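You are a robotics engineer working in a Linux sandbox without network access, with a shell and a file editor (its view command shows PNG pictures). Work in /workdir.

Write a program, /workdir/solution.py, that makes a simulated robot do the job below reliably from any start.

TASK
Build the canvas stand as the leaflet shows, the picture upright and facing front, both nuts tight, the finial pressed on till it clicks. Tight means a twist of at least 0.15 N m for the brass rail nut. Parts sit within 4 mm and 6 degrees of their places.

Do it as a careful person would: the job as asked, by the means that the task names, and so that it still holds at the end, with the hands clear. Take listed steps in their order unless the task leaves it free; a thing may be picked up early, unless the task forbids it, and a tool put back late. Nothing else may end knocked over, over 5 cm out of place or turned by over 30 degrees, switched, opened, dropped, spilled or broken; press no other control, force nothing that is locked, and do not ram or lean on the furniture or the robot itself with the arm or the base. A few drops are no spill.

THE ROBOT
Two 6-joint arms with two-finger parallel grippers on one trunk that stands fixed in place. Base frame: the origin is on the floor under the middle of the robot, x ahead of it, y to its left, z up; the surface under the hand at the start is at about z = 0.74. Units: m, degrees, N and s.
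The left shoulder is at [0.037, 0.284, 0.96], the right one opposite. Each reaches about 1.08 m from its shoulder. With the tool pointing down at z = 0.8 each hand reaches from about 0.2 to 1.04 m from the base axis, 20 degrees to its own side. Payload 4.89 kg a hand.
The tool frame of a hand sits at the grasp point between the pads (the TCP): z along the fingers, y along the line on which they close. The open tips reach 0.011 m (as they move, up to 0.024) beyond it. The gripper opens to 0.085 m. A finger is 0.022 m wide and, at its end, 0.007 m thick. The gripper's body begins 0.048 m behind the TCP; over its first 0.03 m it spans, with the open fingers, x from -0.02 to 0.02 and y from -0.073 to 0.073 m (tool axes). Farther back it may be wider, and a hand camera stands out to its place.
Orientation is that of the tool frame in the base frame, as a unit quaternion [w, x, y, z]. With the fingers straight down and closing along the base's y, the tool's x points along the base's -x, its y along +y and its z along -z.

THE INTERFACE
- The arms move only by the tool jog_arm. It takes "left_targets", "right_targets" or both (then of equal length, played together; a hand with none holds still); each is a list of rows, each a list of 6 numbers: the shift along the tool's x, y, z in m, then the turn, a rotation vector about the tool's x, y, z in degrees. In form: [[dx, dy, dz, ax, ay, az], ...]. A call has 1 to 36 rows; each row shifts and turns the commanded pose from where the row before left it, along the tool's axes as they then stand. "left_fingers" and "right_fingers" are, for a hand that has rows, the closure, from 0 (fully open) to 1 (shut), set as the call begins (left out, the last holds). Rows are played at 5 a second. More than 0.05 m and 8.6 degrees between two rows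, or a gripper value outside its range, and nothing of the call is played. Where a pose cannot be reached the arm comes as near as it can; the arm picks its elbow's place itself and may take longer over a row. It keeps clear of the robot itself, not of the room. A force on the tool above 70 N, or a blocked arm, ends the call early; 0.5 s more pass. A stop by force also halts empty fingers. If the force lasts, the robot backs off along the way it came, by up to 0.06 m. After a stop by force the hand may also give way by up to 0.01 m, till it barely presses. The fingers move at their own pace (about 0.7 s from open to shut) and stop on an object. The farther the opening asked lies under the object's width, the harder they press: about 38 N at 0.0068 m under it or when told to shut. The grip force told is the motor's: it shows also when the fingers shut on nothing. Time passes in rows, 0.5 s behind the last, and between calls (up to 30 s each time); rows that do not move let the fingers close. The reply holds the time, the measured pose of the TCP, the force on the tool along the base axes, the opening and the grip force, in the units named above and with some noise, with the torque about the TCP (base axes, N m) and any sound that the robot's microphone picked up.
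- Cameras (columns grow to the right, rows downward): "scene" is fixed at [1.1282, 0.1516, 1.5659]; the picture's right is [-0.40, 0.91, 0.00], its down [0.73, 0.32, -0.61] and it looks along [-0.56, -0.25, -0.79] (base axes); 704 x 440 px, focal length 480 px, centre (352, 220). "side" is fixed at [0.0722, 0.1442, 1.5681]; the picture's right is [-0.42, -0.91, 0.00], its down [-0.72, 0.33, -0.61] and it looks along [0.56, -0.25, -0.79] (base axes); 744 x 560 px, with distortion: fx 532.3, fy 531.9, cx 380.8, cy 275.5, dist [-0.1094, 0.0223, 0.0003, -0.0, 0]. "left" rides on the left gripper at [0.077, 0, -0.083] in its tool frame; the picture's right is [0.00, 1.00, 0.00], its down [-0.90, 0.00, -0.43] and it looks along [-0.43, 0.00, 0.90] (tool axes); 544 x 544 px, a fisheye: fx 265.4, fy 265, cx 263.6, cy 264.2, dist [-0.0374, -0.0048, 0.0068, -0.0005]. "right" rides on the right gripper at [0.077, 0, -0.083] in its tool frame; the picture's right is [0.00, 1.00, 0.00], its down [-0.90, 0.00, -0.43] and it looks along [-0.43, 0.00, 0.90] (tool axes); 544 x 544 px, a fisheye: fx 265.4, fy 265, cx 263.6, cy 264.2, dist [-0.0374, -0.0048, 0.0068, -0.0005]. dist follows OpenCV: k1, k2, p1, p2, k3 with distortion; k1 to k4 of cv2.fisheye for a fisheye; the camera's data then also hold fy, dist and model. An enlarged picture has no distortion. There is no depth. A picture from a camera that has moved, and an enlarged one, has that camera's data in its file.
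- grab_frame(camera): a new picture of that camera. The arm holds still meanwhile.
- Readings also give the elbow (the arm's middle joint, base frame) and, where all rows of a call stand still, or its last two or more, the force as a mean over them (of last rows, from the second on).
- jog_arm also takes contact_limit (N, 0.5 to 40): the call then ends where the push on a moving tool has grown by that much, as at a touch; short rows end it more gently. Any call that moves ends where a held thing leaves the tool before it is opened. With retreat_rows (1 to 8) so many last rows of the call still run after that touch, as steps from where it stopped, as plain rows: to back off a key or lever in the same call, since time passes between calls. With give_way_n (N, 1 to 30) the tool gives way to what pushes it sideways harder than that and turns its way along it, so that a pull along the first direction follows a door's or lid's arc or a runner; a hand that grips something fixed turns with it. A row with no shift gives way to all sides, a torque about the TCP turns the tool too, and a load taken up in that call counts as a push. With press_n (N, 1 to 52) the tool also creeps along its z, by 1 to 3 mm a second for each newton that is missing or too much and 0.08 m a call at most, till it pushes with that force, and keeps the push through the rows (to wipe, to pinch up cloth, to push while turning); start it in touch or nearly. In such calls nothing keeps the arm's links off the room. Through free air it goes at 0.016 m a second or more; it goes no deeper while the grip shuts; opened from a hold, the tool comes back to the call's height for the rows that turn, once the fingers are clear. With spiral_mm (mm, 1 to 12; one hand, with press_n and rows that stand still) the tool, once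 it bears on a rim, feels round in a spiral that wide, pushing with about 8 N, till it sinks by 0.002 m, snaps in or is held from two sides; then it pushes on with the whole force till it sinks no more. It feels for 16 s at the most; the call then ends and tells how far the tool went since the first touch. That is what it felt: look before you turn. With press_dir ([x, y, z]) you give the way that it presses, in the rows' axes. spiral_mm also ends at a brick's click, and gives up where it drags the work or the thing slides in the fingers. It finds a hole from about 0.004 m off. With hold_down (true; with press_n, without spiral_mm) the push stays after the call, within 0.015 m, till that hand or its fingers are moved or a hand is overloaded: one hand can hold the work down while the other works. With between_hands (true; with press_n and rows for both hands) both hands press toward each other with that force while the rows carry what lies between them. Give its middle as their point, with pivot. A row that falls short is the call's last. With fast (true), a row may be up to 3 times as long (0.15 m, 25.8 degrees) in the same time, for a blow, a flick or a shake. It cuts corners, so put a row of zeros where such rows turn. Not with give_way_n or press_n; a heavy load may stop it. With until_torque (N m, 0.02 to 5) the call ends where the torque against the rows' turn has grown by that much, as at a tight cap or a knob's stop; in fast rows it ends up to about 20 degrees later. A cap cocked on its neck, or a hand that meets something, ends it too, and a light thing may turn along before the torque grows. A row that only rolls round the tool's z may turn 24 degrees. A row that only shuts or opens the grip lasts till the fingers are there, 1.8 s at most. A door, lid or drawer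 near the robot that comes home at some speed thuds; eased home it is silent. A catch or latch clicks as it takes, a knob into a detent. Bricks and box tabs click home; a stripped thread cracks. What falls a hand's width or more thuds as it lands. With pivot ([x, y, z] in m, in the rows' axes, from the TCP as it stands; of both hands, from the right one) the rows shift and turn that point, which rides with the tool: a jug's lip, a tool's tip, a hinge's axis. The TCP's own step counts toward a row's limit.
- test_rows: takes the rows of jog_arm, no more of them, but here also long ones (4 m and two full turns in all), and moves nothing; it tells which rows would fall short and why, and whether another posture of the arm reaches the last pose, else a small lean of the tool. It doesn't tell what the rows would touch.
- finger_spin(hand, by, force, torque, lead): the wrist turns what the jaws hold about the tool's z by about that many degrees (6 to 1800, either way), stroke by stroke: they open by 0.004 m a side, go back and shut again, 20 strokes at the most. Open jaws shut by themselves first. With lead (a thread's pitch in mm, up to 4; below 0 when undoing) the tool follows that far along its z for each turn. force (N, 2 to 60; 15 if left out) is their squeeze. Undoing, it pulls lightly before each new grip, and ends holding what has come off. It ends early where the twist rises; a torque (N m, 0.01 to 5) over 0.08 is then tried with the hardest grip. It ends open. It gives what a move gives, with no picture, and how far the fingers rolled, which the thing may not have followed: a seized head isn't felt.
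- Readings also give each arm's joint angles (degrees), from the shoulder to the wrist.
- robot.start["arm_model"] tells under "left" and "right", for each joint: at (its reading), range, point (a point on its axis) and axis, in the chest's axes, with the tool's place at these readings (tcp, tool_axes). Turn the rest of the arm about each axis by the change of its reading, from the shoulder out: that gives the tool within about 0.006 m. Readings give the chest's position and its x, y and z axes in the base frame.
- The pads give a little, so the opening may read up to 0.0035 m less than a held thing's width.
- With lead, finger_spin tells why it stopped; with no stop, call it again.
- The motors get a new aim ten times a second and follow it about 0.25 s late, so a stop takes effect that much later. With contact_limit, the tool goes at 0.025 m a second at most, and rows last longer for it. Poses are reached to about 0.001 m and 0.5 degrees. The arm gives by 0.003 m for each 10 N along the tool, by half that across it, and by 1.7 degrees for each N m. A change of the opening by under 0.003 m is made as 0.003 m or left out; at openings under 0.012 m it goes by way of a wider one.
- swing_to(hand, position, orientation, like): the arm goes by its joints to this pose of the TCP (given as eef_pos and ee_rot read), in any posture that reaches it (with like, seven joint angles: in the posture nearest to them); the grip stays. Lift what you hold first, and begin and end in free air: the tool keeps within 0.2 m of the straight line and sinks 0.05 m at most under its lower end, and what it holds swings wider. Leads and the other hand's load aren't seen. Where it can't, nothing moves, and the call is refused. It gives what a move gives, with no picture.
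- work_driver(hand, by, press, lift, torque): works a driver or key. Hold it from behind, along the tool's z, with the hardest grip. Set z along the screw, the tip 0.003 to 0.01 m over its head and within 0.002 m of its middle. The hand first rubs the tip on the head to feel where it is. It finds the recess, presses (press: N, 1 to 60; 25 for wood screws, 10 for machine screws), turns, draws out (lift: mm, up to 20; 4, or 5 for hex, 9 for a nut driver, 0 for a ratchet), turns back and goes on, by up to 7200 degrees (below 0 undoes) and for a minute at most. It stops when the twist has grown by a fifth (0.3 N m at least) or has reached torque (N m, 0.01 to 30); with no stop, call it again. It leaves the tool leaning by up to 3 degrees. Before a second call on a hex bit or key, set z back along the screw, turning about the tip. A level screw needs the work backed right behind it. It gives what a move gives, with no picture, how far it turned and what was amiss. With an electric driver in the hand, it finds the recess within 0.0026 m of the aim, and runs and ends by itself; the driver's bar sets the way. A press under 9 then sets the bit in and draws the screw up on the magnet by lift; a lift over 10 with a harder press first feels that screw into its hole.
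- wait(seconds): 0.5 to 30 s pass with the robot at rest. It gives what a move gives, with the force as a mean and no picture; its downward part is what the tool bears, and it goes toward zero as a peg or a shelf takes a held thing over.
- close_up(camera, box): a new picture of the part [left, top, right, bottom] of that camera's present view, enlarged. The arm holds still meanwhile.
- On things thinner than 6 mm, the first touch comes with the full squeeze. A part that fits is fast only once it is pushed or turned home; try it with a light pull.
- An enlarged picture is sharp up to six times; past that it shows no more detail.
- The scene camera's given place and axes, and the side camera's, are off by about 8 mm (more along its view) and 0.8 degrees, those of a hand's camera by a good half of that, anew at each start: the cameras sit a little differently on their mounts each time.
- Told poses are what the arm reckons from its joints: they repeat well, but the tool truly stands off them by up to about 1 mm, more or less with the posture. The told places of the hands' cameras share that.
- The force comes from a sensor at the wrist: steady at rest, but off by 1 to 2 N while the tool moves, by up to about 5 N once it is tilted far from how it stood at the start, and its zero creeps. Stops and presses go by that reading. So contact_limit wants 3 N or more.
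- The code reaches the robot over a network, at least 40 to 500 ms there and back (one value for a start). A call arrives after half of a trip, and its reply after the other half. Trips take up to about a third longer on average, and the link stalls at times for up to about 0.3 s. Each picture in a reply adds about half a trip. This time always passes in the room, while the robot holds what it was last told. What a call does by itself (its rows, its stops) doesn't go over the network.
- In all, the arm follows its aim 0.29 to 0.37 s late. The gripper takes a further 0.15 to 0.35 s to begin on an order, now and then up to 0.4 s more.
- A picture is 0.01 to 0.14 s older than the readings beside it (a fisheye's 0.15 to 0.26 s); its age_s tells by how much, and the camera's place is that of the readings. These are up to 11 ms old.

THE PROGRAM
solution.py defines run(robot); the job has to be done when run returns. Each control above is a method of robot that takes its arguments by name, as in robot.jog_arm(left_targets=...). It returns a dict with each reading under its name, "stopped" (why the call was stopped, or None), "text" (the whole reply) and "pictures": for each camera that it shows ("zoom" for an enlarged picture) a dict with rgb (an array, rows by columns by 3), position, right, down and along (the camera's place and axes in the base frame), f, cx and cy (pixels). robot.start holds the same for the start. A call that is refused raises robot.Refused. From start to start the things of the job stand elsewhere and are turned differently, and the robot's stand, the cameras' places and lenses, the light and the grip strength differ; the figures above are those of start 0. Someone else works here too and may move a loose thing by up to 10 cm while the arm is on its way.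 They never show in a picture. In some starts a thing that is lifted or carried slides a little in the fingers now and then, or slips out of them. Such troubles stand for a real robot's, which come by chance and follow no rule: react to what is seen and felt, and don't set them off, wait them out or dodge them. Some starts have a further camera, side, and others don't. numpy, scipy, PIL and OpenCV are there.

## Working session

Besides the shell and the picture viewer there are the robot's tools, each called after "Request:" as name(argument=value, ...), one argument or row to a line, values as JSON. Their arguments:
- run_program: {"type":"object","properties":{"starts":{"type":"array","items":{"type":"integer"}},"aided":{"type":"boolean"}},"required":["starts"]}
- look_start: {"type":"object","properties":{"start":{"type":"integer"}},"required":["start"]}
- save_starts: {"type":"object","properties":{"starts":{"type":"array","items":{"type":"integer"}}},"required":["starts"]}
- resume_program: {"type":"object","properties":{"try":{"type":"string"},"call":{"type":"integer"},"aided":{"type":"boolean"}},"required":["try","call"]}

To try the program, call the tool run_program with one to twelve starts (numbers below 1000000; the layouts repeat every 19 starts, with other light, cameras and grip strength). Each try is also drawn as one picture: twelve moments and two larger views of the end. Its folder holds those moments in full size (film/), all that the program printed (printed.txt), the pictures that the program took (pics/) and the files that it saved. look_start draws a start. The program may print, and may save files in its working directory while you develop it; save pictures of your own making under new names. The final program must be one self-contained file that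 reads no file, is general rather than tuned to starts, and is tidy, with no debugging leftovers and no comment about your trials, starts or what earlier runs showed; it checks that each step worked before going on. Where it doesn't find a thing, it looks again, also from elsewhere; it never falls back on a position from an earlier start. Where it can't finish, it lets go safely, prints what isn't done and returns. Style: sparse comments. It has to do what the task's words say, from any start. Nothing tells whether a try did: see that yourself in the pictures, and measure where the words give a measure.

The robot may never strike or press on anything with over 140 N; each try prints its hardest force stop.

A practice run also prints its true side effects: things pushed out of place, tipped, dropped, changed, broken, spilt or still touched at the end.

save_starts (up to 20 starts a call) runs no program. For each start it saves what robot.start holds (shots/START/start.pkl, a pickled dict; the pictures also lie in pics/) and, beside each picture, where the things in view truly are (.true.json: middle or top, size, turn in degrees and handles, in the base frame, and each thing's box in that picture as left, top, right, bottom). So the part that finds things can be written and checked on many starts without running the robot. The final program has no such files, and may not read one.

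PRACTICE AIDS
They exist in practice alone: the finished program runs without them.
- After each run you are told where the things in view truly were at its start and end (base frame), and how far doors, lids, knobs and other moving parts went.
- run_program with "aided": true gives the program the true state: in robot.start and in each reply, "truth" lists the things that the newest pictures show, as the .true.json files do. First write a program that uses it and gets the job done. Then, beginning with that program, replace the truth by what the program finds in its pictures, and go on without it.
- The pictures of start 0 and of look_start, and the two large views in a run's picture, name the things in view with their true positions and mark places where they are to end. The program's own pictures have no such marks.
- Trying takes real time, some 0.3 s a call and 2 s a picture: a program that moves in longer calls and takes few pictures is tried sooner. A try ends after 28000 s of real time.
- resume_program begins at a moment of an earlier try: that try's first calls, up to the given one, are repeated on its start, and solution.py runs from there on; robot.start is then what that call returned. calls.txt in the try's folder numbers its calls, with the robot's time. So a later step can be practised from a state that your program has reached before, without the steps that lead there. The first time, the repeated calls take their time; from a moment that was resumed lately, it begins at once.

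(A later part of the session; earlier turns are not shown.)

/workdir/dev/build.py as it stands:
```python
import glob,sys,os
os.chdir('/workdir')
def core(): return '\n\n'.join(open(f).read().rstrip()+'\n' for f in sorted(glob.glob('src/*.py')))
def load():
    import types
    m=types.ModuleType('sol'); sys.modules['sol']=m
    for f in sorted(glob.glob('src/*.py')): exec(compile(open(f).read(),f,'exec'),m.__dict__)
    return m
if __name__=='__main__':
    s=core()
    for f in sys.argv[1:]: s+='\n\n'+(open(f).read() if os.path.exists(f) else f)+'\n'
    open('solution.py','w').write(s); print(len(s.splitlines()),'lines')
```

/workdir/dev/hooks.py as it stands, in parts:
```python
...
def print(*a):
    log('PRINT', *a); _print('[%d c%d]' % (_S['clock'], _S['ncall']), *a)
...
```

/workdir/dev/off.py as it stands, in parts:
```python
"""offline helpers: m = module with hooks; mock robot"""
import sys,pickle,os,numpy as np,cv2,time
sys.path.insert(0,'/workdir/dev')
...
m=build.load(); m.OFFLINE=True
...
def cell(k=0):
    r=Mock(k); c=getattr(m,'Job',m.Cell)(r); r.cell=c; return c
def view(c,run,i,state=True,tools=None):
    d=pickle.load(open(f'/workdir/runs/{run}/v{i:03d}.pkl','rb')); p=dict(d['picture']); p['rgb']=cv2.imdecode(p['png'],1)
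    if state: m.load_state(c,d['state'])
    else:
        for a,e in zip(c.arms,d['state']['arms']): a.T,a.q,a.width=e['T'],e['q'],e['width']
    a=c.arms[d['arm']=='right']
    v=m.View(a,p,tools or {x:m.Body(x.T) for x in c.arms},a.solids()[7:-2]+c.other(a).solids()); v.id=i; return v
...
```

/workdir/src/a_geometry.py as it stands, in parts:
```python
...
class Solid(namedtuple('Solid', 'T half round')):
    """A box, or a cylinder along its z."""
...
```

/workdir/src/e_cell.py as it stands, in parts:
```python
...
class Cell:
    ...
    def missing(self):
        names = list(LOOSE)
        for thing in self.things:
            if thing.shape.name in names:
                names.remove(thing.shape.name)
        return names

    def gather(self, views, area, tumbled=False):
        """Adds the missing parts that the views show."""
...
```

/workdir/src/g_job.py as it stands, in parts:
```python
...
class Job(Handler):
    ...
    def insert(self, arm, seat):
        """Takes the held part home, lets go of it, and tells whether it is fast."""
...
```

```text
          ~~~~~^^^
  File "dev/hooks.py", line 132, in print
    log('PRINT', *a); _print('[%d c%d]' % (_S['clock'], _S['ncall']), *a)
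    ~~~^^^^^^^^^^^^^
  File "dev/hooks.py", line 9, in log
    else: print(t)
          ~~~~~^^^
  File "dev/hooks.py", line 132, in print
    log('PRINT', *a); _print('[%d c%d]' % (_S['clock'], _S['ncall']), *a)
    ~~~^^^^^^^^^^^^^
  File "dev/hooks.py", line 9, in log
    else: print(t)
          ~~~~~^^^
  File "dev/hooks.py", line 132, in print
    log('PRINT', *a); _print('[%d c%d]' % (_S['clock'], _S['ncall']), *a)
    ~~~^^^^^^^^^^^^^
  File "dev/hooks.py", line 9, in log
    else: print(t)
          ~~~~~^^^
  File "dev/hooks.py", line 132, in print
    log('PRINT', *a); _print('[%d c%d]' % (_S['clock'], _S['ncall']), *a)
    ~~~^^^^^^^^^^^^^
  File "dev/hooks.py", line 9, in log
    else: print(t)
          ~~~~~^^^
  File "dev/hooks.py", line 132, in print
    log('PRINT', *a); _print('[%d c%d]' % (_S['clock'], _S['ncall']), *a)
    ~~~^^^^^^^^^^^^^
  File "dev/hooks.py", line 9, in log
    else: print(t)
          ~~~~~^^^
  File "dev/hooks.py", line 132, in print
    log('PRINT', *a); _print('[%d c%d]' % (_S['clock'], _S['ncall']), *a)
    ~~~^^^^^^^^^^^^^
  File "dev/hooks.py", line 9, in log
    else: print(t)
          ~~~~~^^^
  File "dev/hooks.py", line 132, in print
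    log('PRINT', *a); _print('[%d c%d]' % (_S['clock'], _S['ncall']), *a)
    ~~~^^^^^^^^^^^^^
  File "dev/hooks.py", line 9, in log
    else: print(t)
          ~~~~~^^^
  File "dev/hooks.py", line 132, in print
    log('PRINT', *a); _print('[%d c%d]' % (_S['clock'], _S['ncall']), *a)
    ~~~^^^^^^^^^^^^^
  File "dev/hooks.py", line 9, in log
    else: print(t)
          ~~~~~^^^
  File "dev/hooks.py", line 132, in print
    log('PRINT', *a); _print('[%d c%d]' % (_S['clock'], _S['ncall']), *a)
    ~~~^^^^^^^^^^^^^
  File "dev/hooks.py", line 9, in log
    else: print(t)
          ~~~~~^^^
  File "dev/hooks.py", line 132, in print
    log('PRINT', *a); _print('[%d c%d]' % (_S['clock'], _S['ncall']), *a)
    ~~~^^^^^^^^^^^^^
  File "dev/hooks.py", line 9, in log
    else: print(t)
          ~~~~~^^^
  File "dev/hooks.py", line 132, in print
    log('PRINT', *a); _print('[%d c%d]' % (_S['clock'], _S['ncall']), *a)
    ~~~^^^^^^^^^^^^^
  File "dev/hooks.py", line 9, in log
    else: print(t)
          ~~~~~^^^
  File "dev/hooks.py", line 132, in print
    log('PRINT', *a); _print('[%d c%d]' % (_S['clock'], _S['ncall']), *a)
    ~~~^^^^^^^^^^^^^
  File "dev/hooks.py", line 9, in log
    else: print(t)
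          ~~~~~^^^
  File "dev/hooks.py", line 132, in print
    log('PRINT', *a); _print('[%d c%d]' % (_S['clock'], _S['ncall']), *a)
    ~~~^^^^^^^^^^^^^
  File "dev/hooks.py", line 9, in log
    else: print(t)
          ~~~~~^^^
  File "dev/hooks.py", line 132, in print
    log('PRINT', *a); _print('[%d c%d]' % (_S['clock'], _S['ncall']), *a)
    ~~~^^^^^^^^^^^^^
  File "dev/hooks.py", line 9, in log
    else: print(t)
          ~~~~~^^^
  File "dev/hooks.py", line 132, in print
    log('PRINT', *a); _print('[%d c%d]' % (_S['clock'], _S['ncall']), *a)
    ~~~^^^^^^^^^^^^^
  File "dev/hooks.py", line 9, in log
    else: print(t)
          ~~~~~^^^
  File "dev/hooks.py", line 132, in print
    log('PRINT', *a); _print('[%d c%d]' % (_S['clock'], _S['ncall']), *a)
    ~~~^^^^^^^^^^^^^
  File "dev/hooks.py", line 9, in log
    else: print(t)
          ~~~~~^^^
  File "dev/hooks.py", line 132, in print
    log('PRINT', *a); _print('[%d c%d]' % (_S['clock'], _S['ncall']), *a)
    ~~~^^^^^^^^^^^^^
  File "dev/hooks.py", line 9, in log
    else: print(t)
          ~~~~~^^^
  File "dev/hooks.py", line 132, in print
    log('PRINT', *a); _print('[%d c%d]' % (_S['clock'], _S['ncall']), *a)
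    ~~~^^^^^^^^^^^^^
  File "dev/hooks.py", line 9, in log
    else: print(t)
          ~~~~~^^^
  File "dev/hooks.py", line 132, in print
    log('PRINT', *a); _print('[%d c%d]' % (_S['clock'], _S['ncall']), *a)
    ~~~^^^^^^^^^^^^^
  File "dev/hooks.py", line 9, in log
    else: print(t)
          ~~~~~^^^
  File "dev/hooks.py", line 132, in print
    log('PRINT', *a); _print('[%d c%d]' % (_S['clock'], _S['ncall']), *a)
    ~~~^^^^^^^^^^^^^
  File "dev/hooks.py", line 9, in log
    else: print(t)
          ~~~~~^^^
  File "dev/hooks.py", line 132, in print
    log('PRINT', *a); _print('[%d c%d]' % (_S['clock'], _S['ncall']), *a)
    ~~~^^^^^^^^^^^^^
  File "dev/hooks.py", line 9, in log
    else: print(t)
          ~~~~~^^^
  File "dev/hooks.py", line 132, in print
    log('PRINT', *a); _print('[%d c%d]' % (_S['clock'], _S['ncall']), *a)
    ~~~^^^^^^^^^^^^^
  File "dev/hooks.py", line 9, in log
    else: print(t)
          ~~~~~^^^
  File "dev/hooks.py", line 132, in print
    log('PRINT', *a); _print('[%d c%d]' % (_S['clock'], _S['ncall']), *a)
    ~~~^^^^^^^^^^^^^
  File "dev/hooks.py", line 9, in log
    else: print(t)
          ~~~~~^^^
  File "dev/hooks.py", line 132, in print
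    log('PRINT', *a); _print('[%d c%d]' % (_S['clock'], _S['ncall']), *a)
    ~~~^^^^^^^^^^^^^
  File "dev/hooks.py", line 9, in log
    else: print(t)
          ~~~~~^^^
  File "dev/hooks.py", line 132, in print
    log('PRINT', *a); _print('[%d c%d]' % (_S['clock'], _S['ncall']), *a)
    ~~~^^^^^^^^^^^^^
  File "dev/hooks.py", line 9, in log
    else: print(t)
          ~~~~~^^^
  File "dev/hooks.py", line 132, in print
    log('PRINT', *a); _print('[%d c%d]' % (_S['clock'], _S['ncall']), *a)
    ~~~^^^^^^^^^^^^^
  File "dev/hooks.py", line 9, in log
    else: print(t)
          ~~~~~^^^
  File "dev/hooks.py", line 132, in print
    log('PRINT', *a); _print('[%d c%d]' % (_S['clock'], _S['ncall']), *a)
    ~~~^^^^^^^^^^^^^
  File "dev/hooks.py", line 9, in log
    else: print(t)
          ~~~~~^^^
  File "dev/hooks.py", line 132, in print
    log('PRINT', *a); _print('[%d c%d]' % (_S['clock'], _S['ncall']), *a)
    ~~~^^^^^^^^^^^^^
  File "dev/hooks.py", line 9, in log
    else: print(t)
          ~~~~~^^^
  File "dev/hooks.py", line 132, in print
    log('PRINT', *a); _print('[%d c%d]' % (_S['clock'], _S['ncall']), *a)
    ~~~^^^^^^^^^^^^^
  File "dev/hooks.py", line 9, in log
    else: print(t)
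          ~~~~~^^^
< truncated lines 410-2585 >
...ine 9, in log
    else: print(t)
          ~~~~~^^^
  File "dev/hooks.py", line 132, in print
    log('PRINT', *a); _print('[%d c%d]' % (_S['clock'], _S['ncall']), *a)
    ~~~^^^^^^^^^^^^^
  File "dev/hooks.py", line 9, in log
    else: print(t)
          ~~~~~^^^
  File "dev/hooks.py", line 132, in print
    log('PRINT', *a); _print('[%d c%d]' % (_S['clock'], _S['ncall']), *a)
    ~~~^^^^^^^^^^^^^
  File "dev/hooks.py", line 9, in log
    else: print(t)
          ~~~~~^^^
  File "dev/hooks.py", line 132, in print
    log('PRINT', *a); _print('[%d c%d]' % (_S['clock'], _S['ncall']), *a)
    ~~~^^^^^^^^^^^^^
  File "dev/hooks.py", line 9, in log
    else: print(t)
          ~~~~~^^^
  File "dev/hooks.py", line 132, in print
    log('PRINT', *a); _print('[%d c%d]' % (_S['clock'], _S['ncall']), *a)
    ~~~^^^^^^^^^^^^^
  File "dev/hooks.py", line 9, in log
    else: print(t)
          ~~~~~^^^
  File "dev/hooks.py", line 132, in print
    log('PRINT', *a); _print('[%d c%d]' % (_S['clock'], _S['ncall']), *a)
    ~~~^^^^^^^^^^^^^
  File "dev/hooks.py", line 9, in log
    else: print(t)
          ~~~~~^^^
  File "dev/hooks.py", line 132, in print
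    log('PRINT', *a); _print('[%d c%d]' % (_S['clock'], _S['ncall']), *a)
    ~~~^^^^^^^^^^^^^
  File "dev/hooks.py", line 9, in log
    else: print(t)
          ~~~~~^^^
  File "dev/hooks.py", line 132, in print
    log('PRINT', *a); _print('[%d c%d]' % (_S['clock'], _S['ncall']), *a)
    ~~~^^^^^^^^^^^^^
  File "dev/hooks.py", line 9, in log
    else: print(t)
          ~~~~~^^^
  File "dev/hooks.py", line 132, in print
    log('PRINT', *a); _print('[%d c%d]' % (_S['clock'], _S['ncall']), *a)
    ~~~^^^^^^^^^^^^^
  File "dev/hooks.py", line 9, in log
    else: print(t)
          ~~~~~^^^
  File "dev/hooks.py", line 132, in print
    log('PRINT', *a); _print('[%d c%d]' % (_S['clock'], _S['ncall']), *a)
    ~~~^^^^^^^^^^^^^
  File "dev/hooks.py", line 9, in log
    else: print(t)
          ~~~~~^^^
  File "dev/hooks.py", line 132, in print
    log('PRINT', *a); _print('[%d c%d]' % (_S['clock'], _S['ncall']), *a)
    ~~~^^^^^^^^^^^^^
  File "dev/hooks.py", line 9, in log
    else: print(t)
          ~~~~~^^^
  File "dev/hooks.py", line 132, in print
    log('PRINT', *a); _print('[%d c%d]' % (_S['clock'], _S['ncall']), *a)
    ~~~^^^^^^^^^^^^^
  File "dev/hooks.py", line 9, in log
    else: print(t)
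          ~~~~~^^^
  File "dev/hooks.py", line 132, in print
    log('PRINT', *a); _print('[%d c%d]' % (_S['clock'], _S['ncall']), *a)
    ~~~^^^^^^^^^^^^^
  File "dev/hooks.py", line 9, in log
    else: print(t)
          ~~~~~^^^
  File "dev/hooks.py", line 132, in print
    log('PRINT', *a); _print('[%d c%d]' % (_S['clock'], _S['ncall']), *a)
    ~~~^^^^^^^^^^^^^
  File "dev/hooks.py", line 9, in log
    else: print(t)
          ~~~~~^^^
  File "dev/hooks.py", line 132, in print
    log('PRINT', *a); _print('[%d c%d]' % (_S['clock'], _S['ncall']), *a)
    ~~~^^^^^^^^^^^^^
  File "dev/hooks.py", line 9, in log
    else: print(t)
          ~~~~~^^^
  File "dev/hooks.py", line 132, in print
    log('PRINT', *a); _print('[%d c%d]' % (_S['clock'], _S['ncall']), *a)
    ~~~^^^^^^^^^^^^^
  File "dev/hooks.py", line 9, in log
    else: print(t)
          ~~~~~^^^
  File "dev/hooks.py", line 132, in print
    log('PRINT', *a); _print('[%d c%d]' % (_S['clock'], _S['ncall']), *a)
    ~~~^^^^^^^^^^^^^
  File "dev/hooks.py", line 9, in log
    else: print(t)
          ~~~~~^^^
  File "dev/hooks.py", line 132, in print
    log('PRINT', *a); _print('[%d c%d]' % (_S['clock'], _S['ncall']), *a)
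    ~~~^^^^^^^^^^^^^
  File "dev/hooks.py", line 9, in log
    else: print(t)
          ~~~~~^^^
  File "dev/hooks.py", line 132, in print
    log('PRINT', *a); _print('[%d c%d]' % (_S['clock'], _S['ncall']), *a)
    ~~~^^^^^^^^^^^^^
  File "dev/hooks.py", line 9, in log
    else: print(t)
          ~~~~~^^^
  File "dev/hooks.py", line 132, in print
    log('PRINT', *a); _print('[%d c%d]' % (_S['clock'], _S['ncall']), *a)
    ~~~^^^^^^^^^^^^^
  File "dev/hooks.py", line 9, in log
    else: print(t)
          ~~~~~^^^
  File "dev/hooks.py", line 132, in print
    log('PRINT', *a); _print('[%d c%d]' % (_S['clock'], _S['ncall']), *a)
    ~~~^^^^^^^^^^^^^
  File "dev/hooks.py", line 9, in log
    else: print(t)
          ~~~~~^^^
  File "dev/hooks.py", line 132, in print
    log('PRINT', *a); _print('[%d c%d]' % (_S['clock'], _S['ncall']), *a)
    ~~~^^^^^^^^^^^^^
  File "dev/hooks.py", line 9, in log
    else: print(t)
          ~~~~~^^^
  File "dev/hooks.py", line 132, in print
    log('PRINT', *a); _print('[%d c%d]' % (_S['clock'], _S['ncall']), *a)
    ~~~^^^^^^^^^^^^^
  File "dev/hooks.py", line 9, in log
    else: print(t)
          ~~~~~^^^
  File "dev/hooks.py", line 132, in print
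    log('PRINT', *a); _print('[%d c%d]' % (_S['clock'], _S['ncall']), *a)
    ~~~^^^^^^^^^^^^^
  File "dev/hooks.py", line 9, in log
    else: print(t)
          ~~~~~^^^
  File "dev/hooks.py", line 132, in print
    log('PRINT', *a); _print('[%d c%d]' % (_S['clock'], _S['ncall']), *a)
    ~~~^^^^^^^^^^^^^
  File "dev/hooks.py", line 9, in log
    else: print(t)
          ~~~~~^^^
  File "dev/hooks.py", line 132, in print
    log('PRINT', *a); _print('[%d c%d]' % (_S['clock'], _S['ncall']), *a)
    ~~~^^^^^^^^^^^^^
  File "dev/hooks.py", line 9, in log
    else: print(t)
          ~~~~~^^^
  File "dev/hooks.py", line 132, in print
    log('PRINT', *a); _print('[%d c%d]' % (_S['clock'], _S['ncall']), *a)
    ~~~^^^^^^^^^^^^^
  File "dev/hooks.py", line 9, in log
    else: print(t)
          ~~~~~^^^
  File "dev/hooks.py", line 132, in print
    log('PRINT', *a); _print('[%d c%d]' % (_S['clock'], _S['ncall']), *a)
    ~~~^^^^^^^^^^^^^
  File "dev/hooks.py", line 9, in log
    else: print(t)
          ~~~~~^^^
  File "dev/hooks.py", line 132, in print
    log('PRINT', *a); _print('[%d c%d]' % (_S['clock'], _S['ncall']), *a)
    ~~~^^^^^^^^^^^^^
  File "dev/hooks.py", line 9, in log
    else: print(t)
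          ~~~~~^^^
  File "dev/hooks.py", line 132, in print
    log('PRINT', *a); _print('[%d c%d]' % (_S['clock'], _S['ncall']), *a)
    ~~~^^^^^^^^^^^^^
  File "dev/hooks.py", line 9, in log
    else: print(t)
          ~~~~~^^^
  File "dev/hooks.py", line 132, in print
    log('PRINT', *a); _print('[%d c%d]' % (_S['clock'], _S['ncall']), *a)
    ~~~^^^^^^^^^^^^^
  File "dev/hooks.py", line 9, in log
    else: print(t)
          ~~~~~^^^
  File "dev/hooks.py", line 132, in print
    log('PRINT', *a); _print('[%d c%d]' % (_S['clock'], _S['ncall']), *a)
    ~~~^^^^^^^^^^^^^
  File "dev/hooks.py", line 9, in log
    else: print(t)
          ~~~~~^^^
  File "dev/hooks.py", line 132, in print
    log('PRINT', *a); _print('[%d c%d]' % (_S['clock'], _S['ncall']), *a)
    ~~~^^^^^^^^^^^^^
  File "dev/hooks.py", line 9, in log
    else: print(t)
          ~~~~~^^^
  File "dev/hooks.py", line 132, in print
    log('PRINT', *a); _print('[%d c%d]' % (_S['clock'], _S['ncall']), *a)
    ~~~^^^^^^^^^^^^^
  File "dev/hooks.py", line 9, in log
    else: print(t)
          ~~~~~^^^
  File "dev/hooks.py", line 132, in print
    log('PRINT', *a); _print('[%d c%d]' % (_S['clock'], _S['ncall']), *a)
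    ~~~^^^^^^^^^^^^^
  File "dev/hooks.py", line 9, in log
    else: print(t)
          ~~~~~^^^
  File "dev/hooks.py", line 132, in print
    log('PRINT', *a); _print('[%d c%d]' % (_S['clock'], _S['ncall']), *a)
    ~~~^^^^^^^^^^^^^
  File "dev/hooks.py", line 9, in log
    else: print(t)
          ~~~~~^^^
  File "dev/hooks.py", line 132, in print
    log('PRINT', *a); _print('[%d c%d]' % (_S['clock'], _S['ncall']), *a)
    ~~~^^^^^^^^^^^^^
  File "dev/hooks.py", line 9, in log
    else: print(t)
          ~~~~~^^^
  File "dev/hooks.py", line 132, in print
    log('PRINT', *a); _print('[%d c%d]' % (_S['clock'], _S['ncall']), *a)
    ~~~^^^^^^^^^^^^^
  File "dev/hooks.py", line 9, in log
    else: print(t)
          ~~~~~^^^
  File "dev/hooks.py", line 132, in print
    log('PRINT', *a); _print('[%d c%d]' % (_S['clock'], _S['ncall']), *a)
    ~~~^^^^^^^^^^^^^
  File "dev/hooks.py", line 9, in log
    else: print(t)
          ~~~~~^^^
  File "dev/hooks.py", line 132, in print
    log('PRINT', *a); _print('[%d c%d]' % (_S['clock'], _S['ncall']), *a)
    ~~~^^^^^^^^^^^^^
  File "dev/hooks.py", line 9, in log
    else: print(t)
          ~~~~~^^^
  File "dev/hooks.py", line 132, in print
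    log('PRINT', *a); _print('[%d c%d]' % (_S['clock'], _S['ncall']), *a)
    ~~~^^^^^^^^^^^^^
  File "dev/hooks.py", line 9, in log
    else: print(t)
          ~~~~~^^^
  File "dev/hooks.py", line 132, in print
    log('PRINT', *a); _print('[%d c%d]' % (_S['clock'], _S['ncall']), *a)
    ~~~^^^^^^^^^^^^^
  File "dev/hooks.py", line 9, in log
    else: print(t)
          ~~~~~^^^
  File "dev/hooks.py", line 132, in print
    log('PRINT', *a); _print('[%d c%d]' % (_S['clock'], _S['ncall']), *a)
    ~~~^^^^^^^^^^^^^
  File "dev/hooks.py", line 9, in log
    else: print(t)
          ~~~~~^^^
  File "dev/hooks.py", line 132, in print
    log('PRINT', *a); _print('[%d c%d]' % (_S['clock'], _S['ncall']), *a)
    ~~~^^^^^^^^^^^^^
  File "dev/hooks.py", line 9, in log
    else: print(t)
          ~~~~~^^^
  File "dev/hooks.py", line 132, in print
    log('PRINT', *a); _print('[%d c%d]' % (_S['clock'], _S['ncall']), *a)
    ~~~^^^^^^^^^^^^^
  File "dev/hooks.py", line 9, in log
    else: print(t)
          ~~~~~^^^
  File "dev/hooks.py", line 132, in print
    log('PRINT', *a); _print('[%d c%d]' % (_S['clock'], _S['ncall']), *a)
    ~~~^^^^^^^^^^^^^
  File "dev/hooks.py", line 9, in log
    else: print(t)
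          ~~~~~^^^
  File "dev/hooks.py", line 132, in print
    log('PRINT', *a); _print('[%d c%d]' % (_S['clock'], _S['ncall']), *a)
    ~~~^^^^^^^^^^^^^
  File "dev/hooks.py", line 9, in log
    else: print(t)
          ~~~~~^^^
  File "dev/hooks.py", line 132, in print
    log('PRINT', *a); _print('[%d c%d]' % (_S['clock'], _S['ncall']), *a)
    ~~~^^^^^^^^^^^^^
  File "dev/hooks.py", line 9, in log
    else: print(t)
          ~~~~~^^^
  File "dev/hooks.py", line 132, in print
    log('PRINT', *a); _print('[%d c%d]' % (_S['clock'], _S['ncall']), *a)
    ~~~^^^^^^^^^^^^^
  File "dev/hooks.py", line 9, in log
    else: print(t)
          ~~~~~^^^
  File "dev/hooks.py", line 132, in print
    log('PRINT', *a); _print('[%d c%d]' % (_S['clock'], _S['ncall']), *a)
    ~~~^^^^^^^^^^^^^
  File "dev/hooks.py", line 9, in log
    else: print(t)
          ~~~~~^^^
  File "dev/hooks.py", line 132, in print
    log('PRINT', *a); _print('[%d c%d]' % (_S['clock'], _S['ncall']), *a)
    ~~~^^^^^^^^^^^^^
  File "dev/hooks.py", line 9, in log
    else: print(t)
          ~~~~~^^^
  File "dev/hooks.py", line 132, in print
    log('PRINT', *a); _print('[%d c%d]' % (_S['clock'], _S['ncall']), *a)
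    ~~~^^^^^^^^^^^^^
  File "dev/hooks.py", line 9, in log
    else: print(t)
          ~~~~~^^^
  File "dev/hooks.py", line 132, in print
    log('PRINT', *a); _print('[%d c%d]' % (_S['clock'], _S['ncall']), *a)
    ~~~^^^^^^^^^^^^^
  File "dev/hooks.py", line 9, in log
    else: print(t)
          ~~~~~^^^
  File "dev/hooks.py", line 132, in print
    log('PRINT', *a); _print('[%d c%d]' % (_S['clock'], _S['ncall']), *a)
    ~~~^^^^^^^^^^^^^
  File "dev/hooks.py", line 9, in log
    else: print(t)
          ~~~~~^^^
  File "dev/hooks.py", line 132, in print
    log('PRINT', *a); _print('[%d c%d]' % (_S['clock'], _S['ncall']), *a)
    ~~~^^^^^^^^^^^^^
  File "dev/hooks.py", line 9, in log
    else: print(t)
          ~~~~~^^^
  File "dev/hooks.py", line 132, in print
    log('PRINT', *a); _print('[%d c%d]' % (_S['clock'], _S['ncall']), *a)
    ~~~^^^^^^^^^^^^^
  File "dev/hooks.py", line 9, in log
    else: print(t)
          ~~~~~^^^
  File "dev/hooks.py", line 132, in print
    log('PRINT', *a); _print('[%d c%d]' % (_S['clock'], _S['ncall']), *a)
    ~~~^^^^^^^^^^^^^
  File "dev/hooks.py", line 9, in log
    else: print(t)
          ~~~~~^^^
  File "dev/hooks.py", line 132, in print
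    log('PRINT', *a); _print('[%d c%d]' % (_S['clock'], _S['ncall']), *a)
    ~~~^^^^^^^^^^^^^
  File "dev/hooks.py", line 9, in log
    else: print(t)
          ~~~~~^^^
  File "dev/hooks.py", line 132, in print
    log('PRINT', *a); _print('[%d c%d]' % (_S['clock'], _S['ncall']), *a)
    ~~~^^^^^^^^^^^^^
  File "dev/hooks.py", line 9, in log
    else: print(t)
          ~~~~~^^^
  File "dev/hooks.py", line 132, in print
    log('PRINT', *a); _print('[%d c%d]' % (_S['clock'], _S['ncall']), *a)
    ~~~^^^^^^^^^^^^^
  File "dev/hooks.py", line 9, in log
    else: print(t)
          ~~~~~^^^
  File "dev/hooks.py", line 132, in print
    log('PRINT', *a); _print('[%d c%d]' % (_S['clock'], _S['ncall']), *a)
    ~~~^^^^^^^^^^^^^
  File "dev/hooks.py", line 9, in log
    else: print(t)
          ~~~~~^^^
  File "dev/hooks.py", line 132, in print
    log('PRINT', *a); _print('[%d c%d]' % (_S['clock'], _S['ncall']), *a)
    ~~~^^^^^^^^^^^^^
  File "dev/hooks.py", line 9, in log
    else: print(t)
          ~~~~~^^^
  File "dev/hooks.py", line 132, in print
    log('PRINT', *a); _print('[%d c%d]' % (_S['clock'], _S['ncall']), *a)
    ~~~^^^^^^^^^^^^^
  File "dev/hooks.py", line 9, in log
    else: print(t)
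          ~~~~~^^^
  File "dev/hooks.py", line 132, in print
    log('PRINT', *a); _print('[%d c%d]' % (_S['clock'], _S['ncall']), *a)
    ~~~^^^^^^^^^^^^^
  File "dev/hooks.py", line 9, in log
    else: print(t)
          ~~~~~^^^
  File "dev/hooks.py", line 132, in print
    log('PRINT', *a); _print('[%d c%d]' % (_S['clock'], _S['ncall']), *a)
    ~~~^^^^^^^^^^^^^
  File "dev/hooks.py", line 9, in log
    else: print(t)
          ~~~~~^^^
  File "dev/hooks.py", line 132, in print
    log('PRINT', *a); _print('[%d c%d]' % (_S['clock'], _S['ncall']), *a)
    ~~~^^^^^^^^^^^^^
  File "dev/hooks.py", line 9, in log
    else: print(t)
          ~~~~~^^^
  File "dev/hooks.py", line 132, in print
    log('PRINT', *a); _print('[%d c%d]' % (_S['clock'], _S['ncall']), *a)
    ~~~^^^^^^^^^^^^^
  File "dev/hooks.py", line 9, in log
    else: print(t)
          ~~~~~^^^
  File "dev/hooks.py", line 132, in print
    log('PRINT', *a); _print('[%d c%d]' % (_S['clock'], _S['ncall']), *a)
    ~~~^^^^^^^^^^^^^
  File "dev/hooks.py", line 9, in log
    else: print(t)
          ~~~~~^^^
  File "dev/hooks.py", line 132, in print
    log('PRINT', *a); _print('[%d c%d]' % (_S['clock'], _S['ncall']), *a)
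    ~~~^^^^^^^^^^^^^
  File "dev/hooks.py", line 9, in log
    else: print(t)
          ~~~~~^^^
  File "dev/hooks.py", line 132, in print
    log('PRINT', *a); _print('[%d c%d]' % (_S['clock'], _S['ncall']), *a)
    ~~~^^^^^^^^^^^^^
  File "dev/hooks.py", line 7, in log
    t = '%6.1f c%d ' % (_S['clock'], _S['ncall']) + ' '.join(str(x) for x in a)
                                                            ^^^^^^^^^^^^^^^^^^^
RecursionError: maximum recursion depth exceeded
```

```bash
cd /workdir; sed -i 's/    else: print(t)/    else: __import__("builtins").print(t)/' dev/hooks.py; sed -i 's/^import sys,pickle,os,numpy as np,cv2,time/import sys,pickle,os,numpy as np,cv2,time; sys.tracebacklimit=6/' dev/off.py; cat > /tmp/t3.py <<'E'
import sys; sys.path.insert(0,'/workdir/dev')
from off import *
lg=m.log; m.log=lambda *a:(lg(*a) if a[0]=='locate' and a[1] in('pot','canvas') else None)
for run,ids in (('021_start101',(12,13,14,15)),('020_start31',(12,13,14,15))):
    c=cell(0); view(c,run,12); c.things=c.things[:2]
    vs=[view(c,run,i,False) for i in ids]; ov=view(c,run,1,False)
    area=m.Solid(c.mat.T,c.mat.half+[70,70,0],False)
    t=time.time(); c.gather(vs,area); print(run,c.missing(),time.time()-t)
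    c.gather([ov],area)
E
python3 /tmp/t3.py 2>&1 | tail -20; grep -h "locate pot" runs/021*/log.txt | cut -c1-100
```

```text
   0.0 c6 locate pot [12, 13, 14, 15] (0.47 0.47 59) [349.2 111.8 763.7] [1.0, -0.0, -0.0] [-0.  0.  1.] 1.3s
   0.0 c6 locate canvas [12, 13, 14, 15] (0.39 0.11 32) [969.9  97.2 836.6] [-0.0, -1.0, 0.0] [-0. -0.  1.] 2.7s
021_start101 ['pot', 'canvas'] 25.974679708480835
   0.0 c6 locate pot [1] (0.58 0.51 76) [351.9 108.  763.7] [1.0, -0.0, -0.0] [-0.  0.  1.] 0.3s
   0.0 c6 locate canvas [1] (0.73 0.59 94) [ 360.3 -141.   836.7] [-0.23, -0.97, -0.0] [ 0. -0.  1.] 3.0s
   0.0 c12 locate pot [12, 13, 14, 15] (0.94 0.96 184) [258.1  90.9 763.7] [1.0, 0.0, -0.0] [-0. -0.  1.] 1.2s
   0.0 c12 locate canvas [12, 13, 14, 15] (0.25 0.07 26) [ 273.7 -182.1  836.9] [0.05, 1.0, 0.0] [-0.  0.  1.] 2.6s
020_start31 ['canvas'] 25.165244579315186
   0.0 c12 locate canvas [1] (0.74 0.62 119) [ 273.4 -231.1  837. ] [-0.0, -1.0, -0.0] [ 0. -0.  1.] 3.0s
  87.4 c36 locate pot [12, 13, 14, 15] (0.93 0.98 119) [250.5 -38.4 764.7] [1.0, 0.0, -0.0] [ 0. -0.
  87.6 c36 locate pot [12, 13, 14, 15] (0.90 0.94 114) [350.8 110.1 763.6] [1.0, 0.0, -0.0] [-0.  0.
  88.3 c36 locate pot [12, 13, 14, 15] (0.75 0.74 181) [402.5  -9.1 764.2] [1.0, 0.0, -0.0] [0. 0. 1
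  85.8 c36 locate pot [12, 13, 14, 15] (0.91 0.94 118) [326.4   9.5 764.4] [1.0, 0.0, -0.0] [-0. -0.
  84.6 c36 locate pot [12, 13, 14, 15] (0.87 0.88 111) [246.7  33.1 763.2] [1.0, 0.0, -0.0] [-0. -0.
  87.2 c36 locate pot [12, 13, 14, 15] (0.91 0.96 115) [236.6 -30.4 764.5] [1.0, 0.0, -0.0] [-0.  0.
```

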